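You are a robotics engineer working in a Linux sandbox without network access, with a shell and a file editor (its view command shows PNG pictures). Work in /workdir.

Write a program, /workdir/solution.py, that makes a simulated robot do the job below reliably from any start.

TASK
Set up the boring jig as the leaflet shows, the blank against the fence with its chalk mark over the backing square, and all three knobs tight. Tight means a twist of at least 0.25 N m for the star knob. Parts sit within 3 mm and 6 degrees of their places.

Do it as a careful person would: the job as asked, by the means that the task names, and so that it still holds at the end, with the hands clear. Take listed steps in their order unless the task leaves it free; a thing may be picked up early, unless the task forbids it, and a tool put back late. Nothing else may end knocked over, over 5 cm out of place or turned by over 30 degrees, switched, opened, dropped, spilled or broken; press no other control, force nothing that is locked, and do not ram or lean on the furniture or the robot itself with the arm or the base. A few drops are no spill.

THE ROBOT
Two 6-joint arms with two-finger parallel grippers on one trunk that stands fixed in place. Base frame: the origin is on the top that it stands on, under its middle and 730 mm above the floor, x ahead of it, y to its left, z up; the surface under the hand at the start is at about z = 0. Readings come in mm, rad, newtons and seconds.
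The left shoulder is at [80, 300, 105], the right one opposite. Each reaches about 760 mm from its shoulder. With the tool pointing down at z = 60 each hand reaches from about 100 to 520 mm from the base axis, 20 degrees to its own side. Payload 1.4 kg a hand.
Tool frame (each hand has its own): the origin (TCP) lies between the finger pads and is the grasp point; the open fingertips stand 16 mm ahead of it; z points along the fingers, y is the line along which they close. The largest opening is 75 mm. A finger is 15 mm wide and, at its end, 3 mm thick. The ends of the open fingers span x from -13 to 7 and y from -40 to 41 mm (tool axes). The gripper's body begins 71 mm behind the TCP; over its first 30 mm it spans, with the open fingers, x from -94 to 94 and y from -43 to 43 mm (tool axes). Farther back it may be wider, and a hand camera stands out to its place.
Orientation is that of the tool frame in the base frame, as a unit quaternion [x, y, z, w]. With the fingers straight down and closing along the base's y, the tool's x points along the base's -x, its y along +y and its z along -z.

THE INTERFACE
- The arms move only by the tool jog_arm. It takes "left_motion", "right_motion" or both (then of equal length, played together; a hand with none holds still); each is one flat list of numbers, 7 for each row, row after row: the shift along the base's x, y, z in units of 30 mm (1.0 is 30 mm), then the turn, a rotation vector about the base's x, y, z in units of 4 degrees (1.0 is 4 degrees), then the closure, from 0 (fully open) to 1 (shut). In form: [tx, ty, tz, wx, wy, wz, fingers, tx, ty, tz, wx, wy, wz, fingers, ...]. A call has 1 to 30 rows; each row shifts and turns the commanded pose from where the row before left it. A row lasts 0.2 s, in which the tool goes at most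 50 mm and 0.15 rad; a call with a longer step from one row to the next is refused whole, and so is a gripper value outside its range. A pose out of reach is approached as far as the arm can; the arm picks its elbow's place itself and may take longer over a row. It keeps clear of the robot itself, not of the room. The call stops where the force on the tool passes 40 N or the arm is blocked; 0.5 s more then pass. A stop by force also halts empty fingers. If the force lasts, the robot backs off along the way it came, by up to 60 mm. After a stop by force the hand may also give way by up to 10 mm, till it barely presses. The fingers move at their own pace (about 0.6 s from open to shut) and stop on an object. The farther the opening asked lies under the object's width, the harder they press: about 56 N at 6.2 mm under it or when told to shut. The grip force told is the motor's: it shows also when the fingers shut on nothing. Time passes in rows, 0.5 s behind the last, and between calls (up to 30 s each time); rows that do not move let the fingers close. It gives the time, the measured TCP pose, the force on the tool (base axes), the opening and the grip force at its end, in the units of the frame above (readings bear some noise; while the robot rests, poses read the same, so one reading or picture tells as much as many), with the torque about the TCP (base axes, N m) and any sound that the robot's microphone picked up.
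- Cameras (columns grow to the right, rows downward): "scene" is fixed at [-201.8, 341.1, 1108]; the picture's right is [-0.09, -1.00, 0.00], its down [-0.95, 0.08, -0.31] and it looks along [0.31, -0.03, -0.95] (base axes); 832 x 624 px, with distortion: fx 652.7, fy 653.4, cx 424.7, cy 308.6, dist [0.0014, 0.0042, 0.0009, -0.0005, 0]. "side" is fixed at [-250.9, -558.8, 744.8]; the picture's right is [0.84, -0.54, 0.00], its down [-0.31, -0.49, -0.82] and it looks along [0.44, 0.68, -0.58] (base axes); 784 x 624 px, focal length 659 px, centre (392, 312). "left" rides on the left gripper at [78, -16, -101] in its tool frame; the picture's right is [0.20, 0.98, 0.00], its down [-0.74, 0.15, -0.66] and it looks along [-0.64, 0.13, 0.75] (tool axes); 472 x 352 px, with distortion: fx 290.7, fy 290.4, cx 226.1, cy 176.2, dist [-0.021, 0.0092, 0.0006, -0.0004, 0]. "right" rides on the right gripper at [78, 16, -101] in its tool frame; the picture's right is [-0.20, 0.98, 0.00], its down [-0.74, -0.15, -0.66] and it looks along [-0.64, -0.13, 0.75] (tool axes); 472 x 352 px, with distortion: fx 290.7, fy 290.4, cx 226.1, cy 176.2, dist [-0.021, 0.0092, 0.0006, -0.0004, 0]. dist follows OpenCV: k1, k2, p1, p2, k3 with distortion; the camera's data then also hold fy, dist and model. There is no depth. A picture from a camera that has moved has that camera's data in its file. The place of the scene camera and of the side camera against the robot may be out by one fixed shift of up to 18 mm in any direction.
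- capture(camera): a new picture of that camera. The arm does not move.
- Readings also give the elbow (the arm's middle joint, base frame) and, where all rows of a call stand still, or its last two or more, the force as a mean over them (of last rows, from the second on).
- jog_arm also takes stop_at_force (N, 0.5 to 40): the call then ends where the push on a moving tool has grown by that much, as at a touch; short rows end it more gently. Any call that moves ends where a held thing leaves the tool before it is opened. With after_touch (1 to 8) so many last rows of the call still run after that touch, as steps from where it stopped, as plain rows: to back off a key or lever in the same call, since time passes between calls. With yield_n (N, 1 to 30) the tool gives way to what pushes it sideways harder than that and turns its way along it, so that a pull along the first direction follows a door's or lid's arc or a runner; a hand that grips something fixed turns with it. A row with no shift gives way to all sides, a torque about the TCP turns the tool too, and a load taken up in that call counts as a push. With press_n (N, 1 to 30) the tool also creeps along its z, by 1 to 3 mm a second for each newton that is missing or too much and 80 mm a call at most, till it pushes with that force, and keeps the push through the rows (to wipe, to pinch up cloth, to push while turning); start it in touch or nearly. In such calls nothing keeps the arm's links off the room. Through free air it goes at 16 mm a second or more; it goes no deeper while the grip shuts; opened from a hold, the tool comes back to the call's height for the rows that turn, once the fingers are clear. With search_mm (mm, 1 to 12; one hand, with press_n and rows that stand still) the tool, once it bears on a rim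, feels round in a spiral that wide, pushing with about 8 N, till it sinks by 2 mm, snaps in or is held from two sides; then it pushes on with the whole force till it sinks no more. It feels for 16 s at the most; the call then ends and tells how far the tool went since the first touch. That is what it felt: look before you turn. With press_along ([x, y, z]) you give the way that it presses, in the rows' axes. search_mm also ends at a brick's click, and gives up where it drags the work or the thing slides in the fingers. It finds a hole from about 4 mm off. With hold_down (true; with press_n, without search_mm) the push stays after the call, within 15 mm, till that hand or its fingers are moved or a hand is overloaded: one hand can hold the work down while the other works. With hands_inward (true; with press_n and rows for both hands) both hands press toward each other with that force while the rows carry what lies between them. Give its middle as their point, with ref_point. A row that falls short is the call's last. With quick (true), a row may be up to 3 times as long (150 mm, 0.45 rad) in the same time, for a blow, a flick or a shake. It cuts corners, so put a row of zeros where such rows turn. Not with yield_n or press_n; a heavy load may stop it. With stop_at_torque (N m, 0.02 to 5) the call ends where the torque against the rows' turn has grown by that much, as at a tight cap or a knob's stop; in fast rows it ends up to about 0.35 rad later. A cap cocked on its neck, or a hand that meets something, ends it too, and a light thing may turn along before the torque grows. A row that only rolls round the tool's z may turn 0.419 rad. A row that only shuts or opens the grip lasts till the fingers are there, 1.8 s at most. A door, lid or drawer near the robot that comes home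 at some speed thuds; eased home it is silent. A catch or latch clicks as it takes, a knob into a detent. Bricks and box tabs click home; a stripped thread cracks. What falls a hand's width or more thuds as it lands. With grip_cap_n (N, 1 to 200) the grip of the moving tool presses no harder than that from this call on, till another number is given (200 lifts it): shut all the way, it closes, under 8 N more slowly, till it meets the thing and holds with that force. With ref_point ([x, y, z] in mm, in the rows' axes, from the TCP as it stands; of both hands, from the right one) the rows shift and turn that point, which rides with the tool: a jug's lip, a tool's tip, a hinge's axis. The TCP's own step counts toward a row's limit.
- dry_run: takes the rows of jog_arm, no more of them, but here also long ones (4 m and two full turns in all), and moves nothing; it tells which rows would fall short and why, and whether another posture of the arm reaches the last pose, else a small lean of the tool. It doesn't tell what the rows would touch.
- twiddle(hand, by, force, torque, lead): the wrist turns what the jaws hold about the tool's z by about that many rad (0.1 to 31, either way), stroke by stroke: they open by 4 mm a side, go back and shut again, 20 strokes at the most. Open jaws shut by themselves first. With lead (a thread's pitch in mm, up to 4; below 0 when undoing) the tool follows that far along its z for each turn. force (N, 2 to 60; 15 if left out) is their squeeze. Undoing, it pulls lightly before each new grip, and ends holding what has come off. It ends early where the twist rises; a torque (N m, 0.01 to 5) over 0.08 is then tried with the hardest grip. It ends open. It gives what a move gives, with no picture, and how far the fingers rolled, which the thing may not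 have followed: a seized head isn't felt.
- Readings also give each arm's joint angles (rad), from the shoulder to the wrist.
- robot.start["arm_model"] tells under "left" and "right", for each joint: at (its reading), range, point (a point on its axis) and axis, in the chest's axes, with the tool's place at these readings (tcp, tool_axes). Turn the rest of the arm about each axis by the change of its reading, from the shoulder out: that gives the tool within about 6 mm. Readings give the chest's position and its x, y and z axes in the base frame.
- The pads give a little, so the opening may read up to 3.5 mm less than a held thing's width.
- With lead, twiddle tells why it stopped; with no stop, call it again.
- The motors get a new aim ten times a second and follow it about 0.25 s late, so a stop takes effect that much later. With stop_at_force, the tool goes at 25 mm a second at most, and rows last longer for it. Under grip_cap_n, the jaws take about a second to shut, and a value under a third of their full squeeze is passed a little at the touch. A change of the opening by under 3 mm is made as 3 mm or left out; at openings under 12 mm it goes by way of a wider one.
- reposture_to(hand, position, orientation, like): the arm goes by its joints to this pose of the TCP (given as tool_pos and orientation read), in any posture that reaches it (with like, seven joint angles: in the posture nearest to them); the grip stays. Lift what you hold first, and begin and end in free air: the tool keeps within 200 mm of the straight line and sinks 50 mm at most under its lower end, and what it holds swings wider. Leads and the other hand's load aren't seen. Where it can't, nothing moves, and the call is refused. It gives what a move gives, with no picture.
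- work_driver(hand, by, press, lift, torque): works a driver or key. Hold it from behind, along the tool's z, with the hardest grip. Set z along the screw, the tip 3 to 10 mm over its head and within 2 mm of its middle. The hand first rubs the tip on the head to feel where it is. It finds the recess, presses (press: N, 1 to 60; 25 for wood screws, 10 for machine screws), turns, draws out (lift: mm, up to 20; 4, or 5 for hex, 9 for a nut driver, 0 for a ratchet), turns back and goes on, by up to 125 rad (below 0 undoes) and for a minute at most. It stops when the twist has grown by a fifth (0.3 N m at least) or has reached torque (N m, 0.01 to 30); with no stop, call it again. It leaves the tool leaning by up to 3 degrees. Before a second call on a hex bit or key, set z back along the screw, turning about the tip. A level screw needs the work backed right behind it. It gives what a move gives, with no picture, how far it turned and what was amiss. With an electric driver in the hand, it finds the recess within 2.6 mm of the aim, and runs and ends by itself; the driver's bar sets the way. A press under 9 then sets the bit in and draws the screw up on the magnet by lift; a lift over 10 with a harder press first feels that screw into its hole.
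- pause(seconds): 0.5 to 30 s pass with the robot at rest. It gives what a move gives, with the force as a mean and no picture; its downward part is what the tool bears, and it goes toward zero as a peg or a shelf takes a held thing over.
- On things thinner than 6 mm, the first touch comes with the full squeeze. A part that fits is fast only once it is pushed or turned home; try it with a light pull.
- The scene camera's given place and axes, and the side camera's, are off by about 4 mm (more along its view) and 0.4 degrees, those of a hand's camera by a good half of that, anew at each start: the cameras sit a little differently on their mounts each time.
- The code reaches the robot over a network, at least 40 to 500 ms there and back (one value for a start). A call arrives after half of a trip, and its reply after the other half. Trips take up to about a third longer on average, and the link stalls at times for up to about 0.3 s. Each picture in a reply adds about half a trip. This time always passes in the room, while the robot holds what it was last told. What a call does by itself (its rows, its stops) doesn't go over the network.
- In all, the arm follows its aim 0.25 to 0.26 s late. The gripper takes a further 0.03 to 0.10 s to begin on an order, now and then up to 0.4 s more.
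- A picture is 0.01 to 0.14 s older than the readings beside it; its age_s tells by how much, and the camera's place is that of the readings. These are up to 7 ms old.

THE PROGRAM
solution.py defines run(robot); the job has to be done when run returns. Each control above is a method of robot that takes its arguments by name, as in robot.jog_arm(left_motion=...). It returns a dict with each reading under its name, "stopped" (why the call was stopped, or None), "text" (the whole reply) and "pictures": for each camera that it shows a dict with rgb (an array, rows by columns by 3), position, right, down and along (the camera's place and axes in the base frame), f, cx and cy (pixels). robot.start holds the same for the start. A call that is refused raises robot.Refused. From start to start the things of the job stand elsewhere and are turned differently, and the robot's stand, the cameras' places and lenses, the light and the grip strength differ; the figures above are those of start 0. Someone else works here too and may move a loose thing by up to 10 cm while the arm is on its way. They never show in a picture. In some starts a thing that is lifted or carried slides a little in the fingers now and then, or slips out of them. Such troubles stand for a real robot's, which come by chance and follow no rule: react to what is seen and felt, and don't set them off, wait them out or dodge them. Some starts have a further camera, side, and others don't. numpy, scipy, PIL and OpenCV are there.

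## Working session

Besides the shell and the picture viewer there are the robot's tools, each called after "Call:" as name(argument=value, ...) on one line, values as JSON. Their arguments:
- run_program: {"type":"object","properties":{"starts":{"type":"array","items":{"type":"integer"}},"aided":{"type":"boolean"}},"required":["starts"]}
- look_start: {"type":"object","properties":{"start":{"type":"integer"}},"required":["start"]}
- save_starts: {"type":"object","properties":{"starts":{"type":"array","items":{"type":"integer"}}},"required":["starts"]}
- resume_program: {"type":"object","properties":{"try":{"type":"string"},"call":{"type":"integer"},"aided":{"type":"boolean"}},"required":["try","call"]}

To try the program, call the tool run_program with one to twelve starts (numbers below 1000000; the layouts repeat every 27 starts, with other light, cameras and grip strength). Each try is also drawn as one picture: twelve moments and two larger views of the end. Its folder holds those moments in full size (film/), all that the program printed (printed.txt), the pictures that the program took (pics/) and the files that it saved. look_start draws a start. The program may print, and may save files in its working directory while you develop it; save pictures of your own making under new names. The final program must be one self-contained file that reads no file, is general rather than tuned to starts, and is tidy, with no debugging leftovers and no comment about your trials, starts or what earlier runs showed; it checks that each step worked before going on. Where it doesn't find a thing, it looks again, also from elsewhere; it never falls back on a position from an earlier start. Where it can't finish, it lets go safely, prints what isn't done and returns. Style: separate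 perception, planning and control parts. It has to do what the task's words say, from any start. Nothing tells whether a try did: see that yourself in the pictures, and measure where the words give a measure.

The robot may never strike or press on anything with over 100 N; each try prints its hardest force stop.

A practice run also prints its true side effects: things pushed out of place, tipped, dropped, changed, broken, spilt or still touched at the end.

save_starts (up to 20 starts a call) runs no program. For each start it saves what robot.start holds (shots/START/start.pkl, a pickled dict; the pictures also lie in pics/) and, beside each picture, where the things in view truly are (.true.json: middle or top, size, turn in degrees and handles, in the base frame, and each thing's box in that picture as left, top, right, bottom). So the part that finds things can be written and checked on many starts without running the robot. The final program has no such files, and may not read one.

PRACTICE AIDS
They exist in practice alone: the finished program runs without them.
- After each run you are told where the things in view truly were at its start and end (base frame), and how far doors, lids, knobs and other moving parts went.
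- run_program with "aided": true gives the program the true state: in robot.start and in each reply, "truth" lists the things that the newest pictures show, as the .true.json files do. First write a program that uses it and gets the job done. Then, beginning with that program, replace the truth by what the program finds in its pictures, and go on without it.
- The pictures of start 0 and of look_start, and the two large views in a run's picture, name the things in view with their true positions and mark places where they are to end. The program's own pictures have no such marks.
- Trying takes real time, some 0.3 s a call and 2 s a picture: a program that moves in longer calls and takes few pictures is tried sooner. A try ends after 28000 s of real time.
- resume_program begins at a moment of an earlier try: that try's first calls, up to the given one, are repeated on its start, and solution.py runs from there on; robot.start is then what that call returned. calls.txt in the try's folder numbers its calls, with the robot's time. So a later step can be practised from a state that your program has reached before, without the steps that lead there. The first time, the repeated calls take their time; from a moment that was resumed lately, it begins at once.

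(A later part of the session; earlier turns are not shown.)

```bash
cd /workdir && cat src/4_vision.py src/5_search.py
```

```text
# ======================================================================================
# Perception: pictures and shape fitting
# ======================================================================================

def camera_pose(picture):
    """The camera's pose as the robot reports it."""
    axes = np.array([picture["right"], picture["down"], picture["along"]]).T
    return pose(Rotation.from_matrix(axes).as_matrix(), picture["position"])


class View:
    """A picture with its camera's pose and a mask of what the robot hides in it."""

    def __init__(self, picture, T):
        self.rgb = picture["rgb"]
        self.focal = np.array([picture["f"], picture.get("fy", picture["f"])])
        self.centre = np.array([picture["cx"], picture["cy"]])
        self.lens = picture.get("dist", np.zeros(5))
        self.T = T
        self.tone = cv2.GaussianBlur(np.sqrt(self.rgb.astype(np.float32) / 255), (0, 0), 0.7)
        self.hidden = np.zeros(self.rgb.shape[:2], np.uint8)
        self.bench_colour = np.zeros(3)

    @property
    def eye(self):
        return self.T[:3, 3]

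    def depth(self, points):
        return (points - self.eye) @ self.T[:3, 2]

    def scale(self, point):
        """Pixels per mm at a point."""
        return self.focal[0] / max(self.depth(point), 20)

    def pixels(self, points):
        local = (points - self.eye) @ self.T[:3, :3]
        x, y = np.moveaxis(local[..., :2] / np.maximum(local[..., 2:], 1), -1, 0)
        x, y = np.clip(x, -4, 4), np.clip(y, -4, 4)
        k1, k2, p1, p2 = self.lens[:4]
        r2 = np.minimum(x * x + y * y, 2)
        radial = 1 + k1 * r2 + k2 * r2 * r2
        bent = np.stack([x * radial + 2 * p1 * x * y + p2 * (r2 + 2 * x * x),
                         y * radial + p1 * (r2 + 2 * y * y) + 2 * p2 * x * y], -1)
        return bent * self.focal + self.centre

    def point_at(self, uv, z):
        """The point at height z that shows at pixel uv."""
        aim = np.array(uv, float)
        for _ in range(3):
            ray = self.T[:3, :3] @ np.r_[(aim - self.centre) / self.focal, 1]
            aim += uv - self.pixels(self.eye + 100 * ray)
        return self.eye + ray * (z - self.eye[2]) / min(ray[2], -1e-3)

    def shows(self, uv):
        """Whether the pixels lie in the picture and are not hidden by the robot."""
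        rows, columns = self.hidden.shape
        u, v = np.round(uv[..., 0]).astype(int), np.round(uv[..., 1]).astype(int)
        inside = (u >= 2) & (v >= 2) & (u < columns - 2) & (v < rows - 2)
        return inside & (self.hidden[np.clip(v, 0, rows - 1), np.clip(u, 0, columns - 1)] == 0)

    def paint(self, image, points, grow=0, origin=(0, 0)):
        """Marks the outline of a convex set of points in an image, grown by some pixels."""
        points = points[self.depth(points) > 5]
        if len(points) > 2:
            hull = cv2.convexHull(np.round((self.pixels(points) - origin) * 8).astype(np.int32))
            cv2.fillConvexPoly(image, hull, 1, shift=3)
            if grow >= 1:
                cv2.polylines(image, [hull], True, 1, 2 * round(grow), shift=3)

    def hide_solids(self, solids, margin):
        for solid in solids:
            self.paint(self.hidden, solid.corners, margin * self.scale(solid.corners.mean(0)))

    def hide_balls(self, spheres, margin):
        for *centre, radius in spheres:
            centre = np.array(centre)
            if self.depth(centre) > radius + 20:
                u, v = self.pixels(centre)
                cv2.circle(self.hidden, (round(u), round(v)), round((radius + margin) * self.scale(centre)), 1, -1)

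    def without(self, things, others=()):
        """A copy in which the edges of known things are hidden too, so that they cannot be taken for another's."""
        view = copy.copy(self)
        marks = np.zeros_like(self.hidden)
        for thing in things:
            u, v = np.round(visible_edges(self, thing.kind.shape, thing.T, others, 1)[1]).astype(int).T
            marks[v, u] = 1
        view.hidden = self.hidden | cv2.dilate(marks, np.ones((4, 4), np.uint8))
        return view


def sample(image, uv):
    uv = uv.astype(np.float32)
    return cv2.remap(image, uv[..., 0], uv[..., 1], cv2.INTER_LINEAR, borderMode=cv2.BORDER_REPLICATE)


def visible_edges(view, shape, T, others=(), spacing=3.0):
    """The shape's edge samples that the view shows: points in the shape, pixels and pixel normals."""
    eye = apply(inverse(T), view.eye)
    edges = shape.edges(eye)
    edges = edges[::max(1, round(spacing / (1.5 * view.scale(T[:3, 3]))))]
    points = apply(T, edges[:, :3])
    uv = view.pixels(points)
    keep = view.shows(uv) & (view.depth(points) > 20)
    edges, points, uv = edges[keep], points[keep], uv[keep]
    keep = np.ones(len(edges), bool)
    for solid in shape.solids:
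        keep &= ~solid.hides(eye, edges[:, :3])
    for solid in others:
        keep &= ~solid.hides(view.eye, points)
    edges, points, uv = edges[keep], points[keep], uv[keep]
    along = unit(view.pixels(points + 0.2 * edges[:, 3:] @ T[:3, :3].T) - uv)
    return edges[:, :3], uv, np.c_[along[:, 1], -along[:, 0]]


def nearest_edges(view, uv, normals, reach):
    """For each sample: how far along its normal the picture's likeliest edge lies, and its contrast."""
    offsets = np.arange(-reach - 1, reach + 1.01, 0.5)
    line = uv[:, None] + offsets[:, None] * normals[:, None]
    across = np.c_[-normals[:, 1], normals[:, 0]][:, None]
    profile = sum(sample(view.tone, line + side * across) for side in (-1.2, 0, 1.2)) / 3
    slope = np.linalg.norm(profile[:, 2:] - profile[:, :-2], axis=2)
    inner, offsets = slope[:, 1:-1], offsets[2:-2]
    peaks = (inner >= slope[:, 2:]) & (inner > slope[:, :-2]) & view.shows(line[:, 2:-2])
    merit = peaks * inner * np.exp(-0.5 * (offsets / (0.7 * reach)) ** 2)
    best, rows = merit.argmax(1), np.arange(len(uv))
    before, peak, after = (slope[rows, best + k] for k in range(3))
    fine = 0.25 * (before - after) / np.minimum(before - 2 * peak + after, -1e-6)
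    return offsets[best] + np.clip(fine, -0.5, 0.5), np.where(merit.max(1) > 0, peak, 0)


@dataclass
class Fit:
    """A fitted pose, the share of its edges that the pictures bear out, and the pictures' information on it."""
    T: np.ndarray
    support: float = 0.
    count: int = 0
    information: np.ndarray = field(default_factory=lambda: np.zeros((6, 6)))


def belief(turns, shifts, axes=np.eye(3)):
    """The information matrix of a pose known to so many degrees and mm about and along the given axes."""
    frame = np.kron(np.eye(2), axes)
    return frame @ np.diag(np.r_[np.multiply(turns, DEG), shifts] ** -2.) @ frame.T


def fit_shape(views, shape, T, prior, others=(), reaches=(6, 4, 3, 2, 2), expected=None):
    """Moves the shape from T until its edges lie on those of the pictures; the prior holds it near expected."""
    expected = T if expected is None else expected
    for reach in reaches:
        matches = []
        for view in views:
            points, uv, normals = visible_edges(view, shape, T, others)
            if len(points):
                offsets, contrast = nearest_edges(view, uv, normals, reach)
                trust = contrast ** 2 / (contrast ** 2 + 0.02 ** 2)
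                matches.append((view, points, uv + offsets[:, None] * normals, normals, trust))
        if not matches:
            return Fit(T)
        for _ in range(3):
            slopes, misses, weights = [], [], []
            for view, points, targets, normals, trust in matches:
                world = apply(T, points)
                local = (world - view.eye) @ view.T[:3, :3]
                gain = normals * view.focal / local[:, 2:]
                pull = np.c_[gain, -(gain * local[:, :2]).sum(1) / local[:, 2]] @ view.T[:3, :3].T
                miss = ((targets - view.pixels(world)) * normals).sum(1)
                slopes.append(np.hstack([np.cross(world - T[:3, 3], pull), pull]))
                misses.append(miss)
                weights.append(trust / (1 + (miss / (0.35 * reach)) ** 2) ** 2)
            slopes, misses, weights = np.vstack(slopes), np.concatenate(misses), np.concatenate(weights)
            worth = 4 * weights * min(1, 60 / len(weights))  # neighbouring samples share their errors
            information = slopes.T @ (slopes * worth[:, None])
            pull = slopes.T @ (worth * misses) - prior @ difference(T, expected)
            T = nudged(T, np.linalg.solve(information + prior, pull))
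    return Fit(T, weights.mean(), len(weights), information)
# ======================================================================================
# Perception: finding things
# ======================================================================================

def log_colour(tone):
    """Warmth (red over blue), tint (both over green) and lightness of square-root encoded pixels, as logs."""
    red, green, blue = np.moveaxis(np.log(tone ** 2 * 255 + 4), -1, 0)
    return np.stack([red - blue, red + blue - 2 * green, green], -1)


def colour_odds(colours, colour, gloss=0.22):
    """How well bench-relative colours agree with one colour; shade makes a surface darker and warmer."""
    warmth, tint, light = np.moveaxis(colours - colour, -1, 0)
    shade = np.maximum(-light, 0)
    spread = (((warmth - 0.12 * shade) / (0.055 + 0.15 * abs(colour[0]) + 0.04 * shade)) ** 2
              + (tint / (0.03 + 0.2 * abs(colour[1]))) ** 2 + (light / np.where(light < 0, 0.4, gloss)) ** 2)
    return (1 + spread / 8) ** -4


def likeness(colours, kind):
    """From 0 to 1: how sure it is that bench-relative colours belong to the kind."""
    odds = colour_odds(colours, kind.colour, 0.7 if kind is WASHER else 0.22)
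    return odds / (odds + colour_odds(colours, (0, 0, 0)) + 0.06)


def bench_colour(view, covered):
    """The colour of the bench top where the given solids leave it bare, or None if too little of it shows."""
    grid = np.stack(np.meshgrid(np.arange(0, 500, 8.), np.arange(-800, 800, 8.), [0.]), -1).reshape(-1, 3)
    grid = grid[view.shows(view.pixels(grid)) & (view.depth(grid) > 50)]
    for solid in covered:
        grid = grid[~solid.hides(view.eye, grid, skin=-8)]
    if len(grid) < 150:
        return None
    colours = log_colour(sample(cv2.blur(view.tone, (5, 5)), view.pixels(grid)[:, None])[:, 0])
    middle = np.median(colours, axis=0)
    for width in (0.14, 0.07, 0.04):
        near = np.linalg.norm((colours - middle) * (1, 1, 0.1), axis=1) < width
        middle = np.median(colours[near], axis=0) if near.any() else middle
    return middle


class Overhead:
    """A part of a picture redrawn on a level plane, where a thing's top keeps its shape wherever it lies."""

    def __init__(self, view, centre, extent, z, cell):
        self.view, self.z, self.cell = view, z, cell
        counts = np.ceil(np.broadcast_to(extent, 2) / cell).astype(int)
        self.corner = np.asarray(centre[:2]) - counts * cell
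        xs, ys = (self.corner[k] + cell * np.arange(2 * counts[k] + 1) for k in (0, 1))
        points = np.stack(np.meshgrid(xs, ys, [z]), -1)[:, :, 0]
        uv = view.pixels(points)
        blur = 0.4 * cell * view.scale(np.r_[centre[:2], z])
        self.shown = view.shows(uv) & (view.depth(points) > 20)
        self.tone = sample(cv2.GaussianBlur(view.tone, (0, 0), blur) if blur > 0.6 else view.tone, uv)

    def cells(self, points):
        """Where the sight lines to the points cross the plane, in cells."""
        rays = points - self.view.eye
        crossing = self.view.eye[:2] + rays[:, :2] * (self.z - self.view.eye[2]) / np.minimum(rays[:, 2:], -5)
        return (crossing - self.corner) / self.cell

    def cover(self, solids):
        """A mask of the cells in which the solids show."""
        mask = np.zeros(self.shown.shape, np.uint8)
        for solid in solids:
            outline = np.round(np.clip(self.cells(solid.corners), -2000, 2000) * 8).astype(np.int32)
            cv2.fillConvexPoly(mask, cv2.convexHull(outline), 1, shift=3)
        return mask

    def features(self, kind, others):
        """Three layers: likeness to the kind's colour, and the direction of edges as a doubled angle."""
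        gx, gy = cv2.Sobel(self.tone, -1, 1, 0) / 4, cv2.Sobel(self.tone, -1, 0, 1) / 4
        energy = (gx * gx + gy * gy).sum(2) + 0.04 ** 2
        alike = likeness(log_colour(self.tone) - self.view.bench_colour, kind)
        layers = np.dstack([alike, (gx * gx - gy * gy).sum(2) / energy, 2 * (gx * gy).sum(2) / energy])
        layers[~self.shown] = (0.2, 0, 0)
        layers[cv2.dilate(self.cover(others), np.ones((3, 3), np.uint8)) > 0] = 0
        return cv2.GaussianBlur(layers.astype(np.float32), (0, 0), 0.7)

    def template(self, shape, T):
        """What the shape at T should give in the feature layers, and the cell of the template's corner."""
        spread = self.cells(apply(T, shape.corners))
        low = np.floor(spread.min(0)).astype(int) - 5
        size = np.ceil(spread.max(0)).astype(int) + 6 - low
        inside = np.zeros(size[::-1], np.uint8)
        for solid in shape.solids:
            outline = np.round((self.cells(apply(T, solid.corners)) - low) * 8).astype(np.int32)
            cv2.fillConvexPoly(inside, cv2.convexHull(outline), 1, shift=3)
        core = cv2.erode(inside, np.ones((3, 3), np.uint8))
        ring = cv2.dilate(inside, np.ones((7, 7), np.uint8)) - inside
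        layers = np.zeros((*inside.shape, 3), np.float32)
        layers[..., 0] = core / max(core.sum(), 1) - ring / ring.sum()
        eye = apply(inverse(T), self.view.eye)
        edges = shape.edges(eye)[::max(1, int(self.cell / 1.5))]
        for solid in shape.solids:
            edges = edges[~solid.hides(eye, edges[:, :3])]
        at = self.cells(apply(T, edges[:, :3]))
        dx, dy = unit(self.cells(apply(T, edges[:, :3] + 0.2 * edges[:, 3:])) - at).T
        u, v = np.round(at - low).astype(int).T
        np.add.at(layers[..., 1:], (v, u), np.c_[dy * dy - dx * dx, -2 * dx * dy] / len(edges))
        return layers, low


def search_cell(kind):
    """The cell size of an overhead picture that suits the kind."""
    length, width = np.sort(np.ptp(kind.shape.corners, axis=0))[:0:-1]
    return float(np.clip(np.sqrt(length * width) / 22, 1.3, 8))


def resting_poses(kind, rest, at, floor=0., yaws=None):
    """The poses of a kind in one of its rests at a place, in steps of yaw that a search can tell apart."""
    R, height = rest
    upright = abs(R[2, 2]) > 0.99
    step = min(1.6 * search_cell(kind) / kind.shape.radius, 20 * DEG)
    if upright and not kind.folds:
        yaws = [0.]
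    elif yaws is None:
        span = 2 * np.pi / (kind.folds if upright else 1)
        yaws = np.linspace(0, span, int(span / step) + 1, endpoint=False)
    else:
        yaws = np.linspace(*yaws, int((yaws[1] - yaws[0]) / step) + 2)
    spins = [0.] if upright or kind.folds < 6 else [0., np.pi / kind.folds]
    return [pose(rot_z(yaw) @ R @ rot_z(spin), (*at[:2], floor + height)) for yaw in yaws for spin in spins]


def best_matches(view, kind, poses, radius, count=1, others=(), by_colour=1.):
    """Slides each of the poses by up to the radius and gives the best (score, pose) pairs, apart from each other."""
    shape, first, cell = kind.shape, poses[0], search_cell(kind)
    top = apply(first, shape.corners)[:, 2].max()
    z = top if abs(first[2, 2]) > 0.99 and kind is not BASE else first[2, 3]
    slide = np.ceil(np.broadcast_to(radius, 2) / cell).astype(int)
    slant = np.linalg.norm(first[:2, 3] - view.eye[:2]) / max(view.eye[2] - top, 30)
    border = shape.radius + min(1.5 * top * slant, 2 * shape.radius) + 8 * cell
    plane = Overhead(view, first[:3, 3], slide * cell + border, z, cell)
    features = plane.features(kind, others) * np.float32([by_colour, 1, 1])
    maps = np.zeros((len(poses), *(2 * slide[::-1] + 1)), np.float32)
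    for i, T in enumerate(poses):
        if np.abs(plane.cells(apply(T, shape.corners)) - plane.cells(T[None, :3, 3])).max() < border / cell - 7:
            template, low = plane.template(shape, T)
            (u0, v0), (u1, v1) = low - slide, low + slide + template.shape[1::-1]
            if min(u0, v0) >= 0 and u1 <= features.shape[1] and v1 <= features.shape[0]:
                maps[i] = cv2.matchTemplate(features[v0:v1, u0:u1], template, cv2.TM_CCORR)
    which, scores = maps.argmax(0), maps.max(0)
    found = []
    for _ in range(count):
        v, u = np.unravel_index(scores.argmax(), scores.shape)
        found.append((float(scores[v, u]), shifted(poses[which[v, u]], np.r_[((u, v) - slide) * cell, 0])))
        cv2.circle(scores, (int(u), int(v)), int(0.8 * shape.radius / cell), -1., -1)
    return found


def colour_contrast(view, kind, T, others=()):
    """How much more the shape's area has the kind's colour than its surroundings, and the share of it in view."""
    inside, covered = np.zeros_like(view.hidden), np.zeros_like(view.hidden)
    for solid in kind.shape.solids:
        view.paint(inside, apply(T, solid.corners))
    for solid in others:
        view.paint(covered, solid.corners)
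    area = cv2.contourArea(cv2.convexHull(view.pixels(apply(T, kind.shape.corners)).astype(np.float32)))
    width = int(np.clip(np.sqrt(area) / 8, 2, 8))
    ring = cv2.dilate(inside, np.ones((2 * width + 1,) * 2, np.uint8)) > cv2.dilate(inside, np.ones((3, 3), np.uint8))
    open_ = (view.hidden == 0) & (covered == 0)
    inside = (inside > 0) & open_
    if inside.sum() < 10:
        return 0., 0.
    means = [likeness(log_colour(view.tone[part]) - view.bench_colour, kind).sum() / max(part.sum(), 1)
             for part in (inside, ring & open_)]
    return means[0] - 0.7 * means[1], min(inside.sum() / area, 1.)


@dataclass
class Sighting:
    """A thing as one picture shows it; merit runs from 0 (not there) to about 1."""
    T: np.ndarray
    merit: float
    support: float
    contrast: float
    share: float


def confirm(view, kind, T, prior, others=()):
    """Fits the kind near T and rates how well the picture bears it out."""
    reach = np.clip(2 * search_cell(kind) * view.scale(T[:3, 3]), 3, 8)
    fit = fit_shape([view], kind.shape, T, prior, others, (reach, 0.7 * reach, 2.5, 2, 2))
    contrast, share = colour_contrast(view, kind, fit.T, others)
    merit = fit.support / 0.7 * np.clip(contrast / 0.55, 0, 1.2) * min(1, 0.3 + 1.4 * share)
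    return Sighting(fit.T, merit, fit.support, contrast, share)
```

```bash
cd /workdir && cat src/7_eyes.py src/6_calibration.py
```

```text
# ======================================================================================
# Perception: keeping the world up to date
# ======================================================================================

STOCK = {BOARD: 1, FENCE: 1, BLANK: 1, HOLDER: 1, BAR: 1, SQUARE: 1, HEEL: 1, KNOB: 3, PIN: 2, WASHER: 2}
FACING_ROBOT = (-110 * DEG, -70 * DEG)


def yaw_of(T):
    return np.arctan2(T[1, 0], T[0, 0])


def levelled(T, z):
    return pose(rot_z(yaw_of(T)), (*T[:2, 3], z))


def resting(kind, leeway=30):
    """The prior of a thing at rest; a small thing's size in a picture tells its height too poorly to count."""
    return belief((.15, .15, leeway), (leeway, leeway, 0.15 if kind is WASHER else 1.5 if kind.shape.radius > 45 else 0.6))


def detect(view, kind, centre, radius, count, others=(), floor=0., rest=0, yaws=None, prior=None):
    """Sightings of a kind in one of its rests within a radius of a place, the best first."""
    found = []
    rest, prior = kind.rests[rest], resting(kind) if prior is None else prior
    for score, T in best_matches(view, kind, resting_poses(kind, rest, centre, floor, yaws), radius, count, others):
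        if score > 0.25:
            near = (yaw_of(T) - 0.12, yaw_of(T) + 0.12) if kind.shape.radius > 40 and kind is not BLANK else yaws
            poses = resting_poses(kind, rest, T[:3, 3], floor, near)
            starts = [best_matches(view, kind, poses, 4 * search_cell(kind) + 6, 1, others, by_colour)[0][1]
                      for by_colour in (1., 0.15)]  # a shadow can pass for a part of the thing by its colour
            starts = starts if np.abs(starts[0] - starts[1]).max() > 1e-6 else starts[:1]
            found.append(max((confirm(view, kind, T, prior, others) for T in starts), key=lambda seen: seen.merit))
    return sorted(found, key=lambda sighting: -sighting.merit)


class Eyes:
    """Takes pictures and keeps the world in step with them."""

    def __init__(self, robot, arms, world):
        self.robot, self.arms, self.world = robot, arms, world
        self.fixed_cameras = [name for name in ("scene", "side") if name in robot.start["pictures"]]
        self.corrections = {}
        self.bench_colours = {}

    def picture(self, camera):
        return self.robot.capture(camera=camera)["pictures"][camera]

    def balance(self, camera, view):
        big = [solid for thing in self.world.things if thing.kind.shape.radius > 45 for solid in thing.solids()[:1]]
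        colour = bench_colour(view, big + self.world.walls)
        if colour is not None:
            self.bench_colours[camera] = colour
        view.bench_colour = self.bench_colours.get(camera, log_colour(view.tone).mean((0, 1)))

    def hide_arm(self, view, arm):
        frames, margin = arm.model.frames(arm.joints), 4 if arm.model.calibrated else 12
        view.hide_balls(arm_balls(frames, arm.sign), margin)
        view.hide_solids([solid.moved(frames[6]) for solid in finger_solids(arm.opening) + [PALM]], margin + 4)

    def fixed_view(self, camera, picture=None):
        picture = picture or self.picture(camera)
        view = View(picture, self.corrections.get(camera, np.eye(4)) @ camera_pose(picture))
        for arm in self.arms:
            self.hide_arm(view, arm)
        view.hide_solids(STAND, 8)
        self.balance(camera, view)
        return view

    def shot(self, arm):
        picture = self.picture(arm.side)
        return Shot(picture, arm.joints, arm.opening, inverse(arm.read_pose) @ camera_pose(picture))

    def hand_view(self, arm, shot=None):
        shot = shot or self.shot(arm)
        tool = arm.model.tool(shot.joints)
        view = View(shot.picture, tool @ arm.model.mount)
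        view.hide_solids([solid.moved(tool) for solid in finger_solids(shot.opening) + [PALM]], 0.7)
        view.hide_solids(STAND, 0)
        self.balance(arm.side, view)
        return view

    def register(self, camera, view, seen):
        """Corrects a fixed camera's pose so that the base seen in it falls on the known base."""
        correction = self.world.base.T @ inverse(seen)
        self.corrections[camera] = correction @ self.corrections.get(camera, np.eye(4))
        view.T = correction @ view.T

    def base_in(self, view, near=None, radius=45):
        """The base as a fixed camera sees it, or None."""
        centre, radius = ((280, 150), (180, 600)) if near is None else (near[:3, 3], radius)
        found = detect(view, BASE, centre, radius, 5 if np.max(radius) > 50 else 1, self.world.fitted(), BASE_FEET,
                       yaws=FACING_ROBOT, prior=belief((.05, .05, 30), (30, 30, 10)))
        return found[0].T if found and found[0].merit > 0.6 and found[0].support > 0.45 else None

    def find_leaflet(self, views):
        base, others = self.world.base.T, self.world.base.solids()[:1]
        found = [sighting for view in views
                 for sighting in detect(view, LEAFLET, base[:3, 3] + (310, 0, 0), (80, 170), 4, others, LEAFLET_FOOT,
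                                        1, FACING_ROBOT, belief((.05, .05, 30), (30, 30, 1)))]
        best = max(found, key=lambda sighting: sighting.support * min(1, 0.5 + sighting.share), default=None)
        if best:
            log('leaflet', best.support, best.share, show(best.T))  #DEV
            self.world.things = [thing for thing in self.world.things if thing.kind is not LEAFLET]
            self.world.things.append(Thing(LEAFLET, best.T))

    def note(self, kind, sighting):
        """Enters a sighting as a new loose thing, or as news of one that was known there."""
        inner = np.ptp(kind.shape.corners[:, :2], axis=0).min()
        same = [thing for thing in self.world.things if thing.kind is kind and distance(thing.T, sighting.T) < 0.9 * inner]
        if any(thing.seat is not None or thing.merit > sighting.merit for thing in same):
            return
        thing = same[0] if same else Thing(kind, sighting.T)
        thing.T, thing.merit = sighting.T, sighting.merit
        self.world.things += [] if same else [thing]
        for spare in sorted(self.world.loose(kind), key=lambda thing: -thing.merit)[self.wanted(kind):]:
            self.world.forget(spare)
        self.world.forget_within(thing)

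    def wanted(self, kind):
        return STOCK[kind] - sum(thing.kind is kind and thing.seat is not None for thing in self.world.things)

    def missing(self):
        return [kind for kind in STOCK if len(self.world.loose(kind)) < self.wanted(kind)]

    def search_on(self, view, kind, floor, at, radius, count, rest=0, prior=None, sought=None):
        """Sightings of a kind on the top at one height; what is known for sure is not taken for it."""
        world = self.world
        ground = BASE if floor > COLLAR_TOP else BOARD if floor > 0 else None
        sure = [thing for thing in world.things if thing is not sought and (
            thing.seat is not None or (thing.kind not in (ground, HOLDER) and thing.merit > 0.8
                                       and thing.kind.shape.radius > kind.shape.radius))]
        others = [solid for thing in sure for solid in thing.solids() if thing.seat is None or solid.high[2] > floor + 2.5]
        if ground is BASE:
            view = view.without(world.jig())
        return [sighting for sighting in detect(view, kind, at, radius, count, others, floor, rest, prior=prior)
                if kind is BOARD or -3 < floor - world.floors(sighting.T[:3, 3], 5)[0] < 12
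                or floor == 0 and len(world.floors(sighting.T[:3, 3], -5)) == 1]

    def scan(self, view, kinds, centre=None, radius=(310, 480), thorough=False):
        """Looks all over a picture for things of some kinds; if thorough, in every rest and on every top."""
        world = self.world
        centre = world.base.T[:3, 3] + (0, 30, 0) if centre is None else centre
        for kind in kinds:
            boards = [board.T[:3, 3] for board in world.loose(BOARD)]
            places = [(0., centre, radius)] if thorough or kind is not WASHER else []
            places += [(COLLAR_TOP, at, 85) for at in boards if kind is WASHER]
            places += [(BOARD_TOP, at, 85) for at in boards if kind is KNOB or (thorough and kind.shape.radius < 70)]
            places += [(BASE_HEIGHT, world.base.T[:3, 3], (90, 150))] if thorough and kind not in (BOARD, HOLDER) else []
            for rest, place in itertools.product(range(len(kind.rests) if thorough else 1), places):
                for sighting in self.search_on(view, kind, *place, STOCK[kind] + 2, rest):
                    if sighting.merit > (0.6 if thorough else 0.45):
                        self.note(kind, sighting)

    def blockers(self, thing):
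        """The solids that may hide a thing's edges; the base hides what is sunk into it."""
        solids = [solid for other in self.world.things if other is not thing and other.kind is not BASE
                  and (other.kind is not WASHER or thing.kind is not FENCE) for solid in other.solids()]
        if thing.seat is not None and thing.kind in (SQUARE, PIN, HEEL):
            solids.append(self.world.base.solids()[0].moved(pose(at=-UP * 0.5)))
        return solids

    def jig_support(self, view, fit, hidden_by):
        """How well a picture bears out a fit of the base; small details count as much as its long edges."""
        world, move = self.world, fit.T @ inverse(self.world.base.T)
        parts = [(fit, 80)]
        for thing in world.jig():
            others = [solid.moved(move) for solid in self.blockers(thing)] + hidden_by
            shape, play = (BASE_DETAILS, 0.1) if thing is world.base else (thing.kind.shape, 0.3)
            if thing.kind not in (KNOB, WASHER):
                parts.append((fit_shape([view], shape, move @ thing.T, belief((.02,) * 3, (play,) * 3), others, (2, 2)),
                              120 if thing is world.base else 30))
        weights = [min(part.count, most) for part, most in parts]
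        return np.dot([part.support for part, _ in parts], weights) / max(sum(weights), 120)

    def track_base(self, view, hidden_by=()):
        """Fits the base in a hand camera's picture; it stays where it was unless a place nearby is clearly better."""
        world, hidden_by = self.world, list(hidden_by)
        level = levelled(world.base.T, BASE_HEIGHT)

        def fitted_from(start):
            others = [solid.moved(start @ inverse(level)) for solid in world.fitted()]
            others += world.solids(*world.jig()) + hidden_by
            fit = fit_shape([view], BASE.shape, start, belief((.4, .4, 2), (4, 4, 1.2)), others, (7, 5, 3, 2, 2),
                            levelled(start, BASE_HEIGHT))
            return self.jig_support(view, fit, hidden_by), fit

        support, fit = fitted_from(level)
        log('  base', support, fit.support, fit.count, np.r_[(fit.T - world.base.T)[:3, 3], np.degrees(turn_of(fit.T[:3, :3] @ rot_z(np.pi / 2)))])  #DEV
        for spread in (6, 13, 3):
            if spread == 3 or support < 0.55:
                starts = [shifted(levelled(fit.T, BASE_HEIGHT), (*shift, 0)) for shift in circle(spread, sides=8)]
                other = max(map(fitted_from, starts), key=lambda option: option[0])
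                if other[0] > support + 0.05:
                    support, fit = other
                    log('  or base', support, fit.support, fit.count, np.r_[(fit.T - world.base.T)[:3, 3], np.degrees(turn_of(fit.T[:3, :3] @ rot_z(np.pi / 2)))])  #DEV
        self.last = support  #DEV
        found = support > (0.33 if distance(fit.T, world.base.T) < 2.5 else 0.46)
        if found:
            world.set_base(fit.T)
        return found

    def first_base_fit(self, view, rough):
        """Fits the base in the picture of a hand whose pose is still in doubt."""
        base, others = self.world.base.T, self.world.fitted()
        prior = belief((4, 4, 10), (40, 40, 20))
        doubts = [(0, 0, 0)]
        if rough:
            doubts = itertools.product((0, -4 * DEG, 4 * DEG), (0, -4 * DEG, 4 * DEG), (0, -14, 14))
        fits, camera = [], view.T
        for roll, pitch, height in doubts:
            view.T = nudged(camera, np.array([roll, pitch, 0, 0, 0, height]))
            poses = resting_poses(BASE, BASE.rests[0], base[:3, 3], BASE_FEET, (yaw_of(base) - 0.1, yaw_of(base) + 0.1))
            T = best_matches(view, BASE, poses, 60 if rough else 24)[0][1]
            moved = [solid.moved(T @ inverse(base)) for solid in others]
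            fit = fit_shape([view], BASE.shape, T, prior, moved, (12, 9, 6, 4, 3, 2, 2))
            fits.append((view.T, fit))
            if fit.support > 0.62 and fit.count > 200:
                break
        return max(fits, key=lambda pair: pair[1].support * min(1, pair[1].count / 200))

    def calibrate(self, arm, shots):
        """Fits an arm's model to its pictures of the base; tells whether enough of them showed it."""
        world = self.world
        first = not any(other.model.calibrated for other in self.arms)
        start = levelled(world.base.T, BASE_HEIGHT)
        freedom = np.array([15, 15, 0.5 * DEG]) if first else np.array([0.5, 0.5, 0.1 * DEG])
        arm.model.mount = camera_mount(shots)
        sightings = {}
        for i in list(range(len(shots))) * 2:
            if i not in sightings:
                used, fit = self.first_base_fit(self.hand_view(arm, shots[i]), rough=len(sightings) < 3)
                log('  calibration view', i, fit.support, fit.count, show(fit.T))  #DEV
                if fit.support > 0.5 and fit.count > 100:
                    sightings[i] = (shots[i].joints, used, fit)
                    base, misses = arm.model.calibrate(list(sightings.values()), start, freedom)
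                    if len(sightings) > 2 and misses.max() > 6:
                        del sightings[list(sightings)[misses.argmax()]]
                        base, _ = arm.model.calibrate(list(sightings.values()), start, freedom)
                    world.set_base(base)
        keep('calibration_' + arm.side, [(q, used, fit.T, fit.information) for q, used, fit in sightings.values()], arm.model.mount, world.base.T)  #DEV
        correction = world.base.T @ inverse(start)
        for thing in world.things:
            if thing is not world.base and thing.seat is None:
                thing.T = correction @ thing.T
        self.corrections = {camera: correction @ T for camera, T in self.corrections.items()}
        arm.model.calibrated = len(sightings) >= 4
        return arm.model.calibrated

    def examine(self, view, thing, radius):
        """The best sighting of a loose thing near where it is thought to be, in any of its rests, or None."""
        kind, at = thing.kind, thing.T[:3, 3]
        floors = self.world.floors(at, radius)
        if kind is WASHER and BOARD_TOP in floors:
            floors = [COLLAR_TOP] + floors
        prior = belief((12, 12, 30), (30, 30, 2)) if kind is KNOB else resting(kind)
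        alike = [thing.T, thing.T @ pose(rot_z(np.pi))] if kind is BLANK else [thing.T]
        found = [confirm(view, kind, T, prior, self.world.fitted()) for T in alike]
        for rest in range(len(kind.rests)):
            for floor in floors:
                found += self.search_on(view, kind, floor, at, radius, 1 if radius < 40 else 2, rest, prior, thing)
            found.sort(key=lambda sighting: -sighting.merit - 0.1 * (abs(sighting.T[2, 3] - at[2]) < 4))
            if found and found[0].merit > 0.85 and found[0].support > 0.6:
                break
        log('  examine', kind.name, np.array([(s.merit, s.support, s.contrast) for s in found[:2]]).ravel(), np.r_[difference(nearest_alike(kind, found[0].T, thing.T), thing.T)[3:], np.degrees(difference(nearest_alike(kind, found[0].T, thing.T), thing.T)[:3])] if found else '')  #DEV
        best = found[0]
        if kind is BLANK:  # only its mark tells its ends apart
            best = max((confirm(view, kind, best.T @ pose(rot_z(yaw)), prior, self.world.fitted()) for yaw in (0, np.pi)),
                       key=lambda sighting: sighting.support)
        return best if best.merit > 0.4 and best.support > (0.3 if best.contrast > 0.5 else 0.42) else None

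    def study(self, view, thing):
        """Updates a loose thing and its neighbours from a close view; tells whether the thing showed."""
        sighting = self.examine(view, thing, 18) or self.examine(view, thing, 110)
        snap(view, 'study', [(thing.kind.shape, sighting.T if sighting else thing.T)])  #DEV
        if sighting is None:
            return False
        thing.T = tidied(thing.kind, sighting.T)
        for other in self.world.things:
            if (other is not thing and other.seat is None and other.kind in STOCK
                    and min(solid.gap(apply(thing.T, thing.kind.points)).min() for solid in other.solids()) < 45):
                sighting = self.examine(view, other, 14)
                if sighting and sighting.share > 0.3 and sighting.support > 0.56:
                    other.T = tidied(other.kind, sighting.T)
        return True

    def in_hand(self, view, arm):
        """Fits the held thing: close to where it was in the fingers, unless the picture shows that it has slid."""
        tool, shape = arm.tool, arm.load.kind.shape
        expected, axes = tool @ arm.held, tool[:3, :3]
        view = view.without(self.world.jig(), [solid.moved(expected) for solid in shape.solids])
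        fit = fit_shape([view], shape, expected, belief((.3, .5, .3), (.5, .3, .4), axes), reaches=(4, 3, 2, 2))
        log('  in hand', fit.support, fit.count, axes.T @ difference(fit.T, expected)[3:], np.degrees(axes.T @ difference(fit.T, expected)[:3]))  #DEV
        if fit.support > 0.58 and distance(fit.T, expected) < 1:
            return fit

        def worth(option):
            return option.support * min(1, option.count / max(fit.count, 1))

        starts = [tool @ nudged(arm.held, np.array([0, tilt * DEG, 0, dx, 0, dz]))
                  for dx, dz, tilt in itertools.product((0, -4, 4), (0, -3, 3, 7), (0, -7, 7, -16, 16))]
        slid = max((fit_shape([view], shape, start, belief((.4, 5, .4), (2, .3, 2), axes), reaches=(6, 4, 2.5, 2, 2))
                    for start in starts), key=lambda option: worth(option) - 0.3 * np.linalg.norm(difference(option.T, expected)[:3]))
        log('  or slid', slid.support, slid.count, axes.T @ difference(slid.T, expected)[3:], np.degrees(axes.T @ difference(slid.T, expected)[:3]))  #DEV
        return slid if worth(slid) > fit.support + 0.13 else fit

    def seen_at(self, view, part):
        """A fit of a part at or near its seat, with no support if it is not there; None if the view cannot tell."""
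        kind, others = part.kind, self.blockers(part)
        seated = fit_shape([view], kind.shape, part.T, belief((.3, .3, 2), (1, 1, .4)), others)
        if seated.count < 30:
            return None
        starts = [shifted(part.T, shift) for shift in ((0, 0, 0), (0, 0, 6), *raised(circle(5, sides=6), 2))]
        free = max((fit_shape([view], kind.shape, T, belief((4, 4, 10), (5, 5, 3)), others) for T in starts),
                   key=lambda fit: fit.support * min(1, fit.count / seated.count))
        free.T = nearest_alike(kind, free.T, part.T)
        log('  seen', kind.name, seated.support, seated.count, difference(seated.T, part.T)[3:], 'free', free.support, difference(free.T, part.T)[3:], np.degrees(difference(free.T, part.T)[:3]))  #DEV
        if (free.support > max(seated.support + 0.22, 0.55) and not in_place(free.T, part.T, 4.5, 5)
                and free.T[2, 3] > part.T[2, 3] - 2):
            return free
        return Fit(nearest_alike(kind, seated.T, part.T), seated.support if seated.support > 0.3 else 0.)
# ======================================================================================
# Perception: where the hand truly is
# ======================================================================================

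FINGER_CORNERS = np.array([(5.8, 0.15, 16.45), (6.65, 2.65, 16.4), (6.85, 7.45, -11.25), (7, 23.75, -50.7),
                           (-5.6, -0.1, 15.35), (-45.3, 1.6, -31)])


def finger_outline(opening, origin):
    """The edges of the open fingers that their camera sees, as a shape about the given point of the tool."""
    marks = []
    for side in (1, -1):
        corners = FINGER_CORNERS * (1, side, 1) + (0, side * opening / 2, 0) - origin
        for a, b, start, end in ((1, 2, .12, .88), (2, 3, .12, .88), (0, 1, .2, .8), (4, 5, .06, .8), (0, 4, .25, .8)):
            edge = corners[b] - corners[a]
            marks.append(line_edges(corners[a] + start * edge, corners[a] + end * edge, 1))
    return Shape([], marks)


def camera_mount(shots):
    """The camera's true pose in the tool frame, from where the open fingers show in its pictures."""
    mount = shots[0].mount
    fingers = finger_outline(np.mean([shot.opening for shot in shots]), mount[:3, 3])
    views = [View(shot.picture, mount) for shot in shots]
    origin = pose(at=mount[:3, 3])
    fits = [fit_shape(views, fingers, shifted(origin, mount[:3, :2] @ start), belief((.25,) * 3, (2.5,) * 3),
                      reaches=(8, 6, 4, 3, 2.5, 2.5), expected=origin)
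            for start in ((0, 0), (3, 0), (-3, 0), (0, 3), (0, -3))]
    best = max(fits, key=lambda fit: fit.support)
    log('mount', best.support, show(inverse(origin) @ best.T))  #DEV
    return origin @ inverse(best.T) @ mount


@dataclass
class Shot:
    """A hand camera's picture with the arm's state at that time."""
    picture: dict
    joints: np.ndarray
    opening: float
    mount: np.ndarray


class ArmModel:
    """Maps joint readings to the true poses of the links, the tool and its camera.

    Its errors are: six joint offsets, the sag of four joints under the hand's weight, the tool's turn and shift
    on the wrist, the tilt of the whole arm about x and y, and by how much the tool is off in the home pose.
    """
    USUAL = np.r_[np.array([0, .5, 0, 0, 0, 0]) * DEG, .002, 0, .006, .007, 0, 0, 0, -1, 0, -1, 0, -.8 * DEG, 0, 0, 0]
    SPREAD = np.r_[np.repeat([.6, 3], 3) * DEG, np.full(4, .003), np.repeat([.4 * DEG, 2.5], 3), .3 * DEG, .6 * DEG, 2, 2, 2]
    HOME = np.array([0, .45, 1.33, 1.38, np.pi / 2, 0])
    SWING_PLAY = 0.13 * DEG

    def __init__(self, sign):
        self.sign = sign
        self.mount = None
        self.calibrated = False
        self.set_errors(self.USUAL)

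    def set_errors(self, errors):
        self.errors = errors
        self.wrist, self.foot = pose(turn(errors[10:13]), errors[13:16]), pose(turn(np.r_[errors[16:18], 0]))
        self.foot[:3, 3] = errors[18:] + (link_frames(self.HOME, self.sign)[6] - self.tool(self.HOME))[:3, 3]

    def bend(self, q):
        """What the true joint angles exceed the readings by."""
        frames = link_frames(q, self.sign)
        weight = apply(frames[5], (10, 0, 80))
        axes = [frames[1][:3, 1], frames[2][:3, 1], frames[3][:3, 1], -self.sign * frames[4][:3, 0]]
        levers = [axis @ np.cross(weight - frame[:3, 3], -UP) for axis, frame in zip(axes, frames[1:5])]
        return self.errors[:6] + np.r_[0, self.errors[6:10] * (np.array(levers) - (300, 230, 0, 0)) / 100, 0]

    def frames(self, q):
        frames = [self.foot @ frame for frame in link_frames(q + self.bend(q), self.sign)]
        return frames[:6] + [frames[6] @ self.wrist]

    def tool(self, q):
        return self.frames(q)[6]

    def joints_for(self, T):
        """The readings at which the tool truly is at T, or None if the arm cannot get there."""
        q = solve_joints(inverse(self.foot) @ T @ inverse(self.wrist), self.sign)
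        if joint_room(q) < -0.07:
            return None
        q = q - self.bend(q - self.errors[:6])
        return q if joint_room(q) > 0.012 else None

    def calibrate(self, sightings, base, freedom):
        """Fits the errors to (joints, camera pose used, fit of the base); gives the base's pose and each one's misfit.

        The base lies level at its known height; freedom tells how well its x, y and yaw are known.
        """
        noise = np.diag(np.r_[np.full(3, 0.13 * DEG), np.full(3, 0.35)] ** 2)
        weights = [np.linalg.cholesky(np.linalg.inv(np.linalg.inv(fit.information + 1e-6 * np.eye(6)) + noise)).T
                   for _, _, fit in sightings]

        def adopt(x):
            self.set_errors(self.USUAL + self.SPREAD * x[3:])
            return nudged(base, np.r_[0, 0, x[2] * freedom[2], x[:2] * freedom[:2], 0])

        def misfits(x):
            T = adopt(x)
            return [weight @ difference(used @ inverse(self.tool(q) @ self.mount) @ T, fit.T)
                    for (q, used, fit), weight in zip(sightings, weights)]

        x = np.r_[np.zeros(3), (self.errors - self.USUAL) / self.SPREAD]
        for loss in ("linear", "soft_l1"):
            x = least_squares(lambda x: np.concatenate([x, *misfits(x)]), x, loss=loss, f_scale=2, max_nfev=7).x
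        misses = np.linalg.norm(misfits(x), axis=1)
        log('calibrate', len(sightings), misses.round(1), np.degrees(self.errors[:6]).round(1), np.degrees(self.errors[16:18]), self.errors[18:].round(1))  #DEV
        return adopt(x), misses
```

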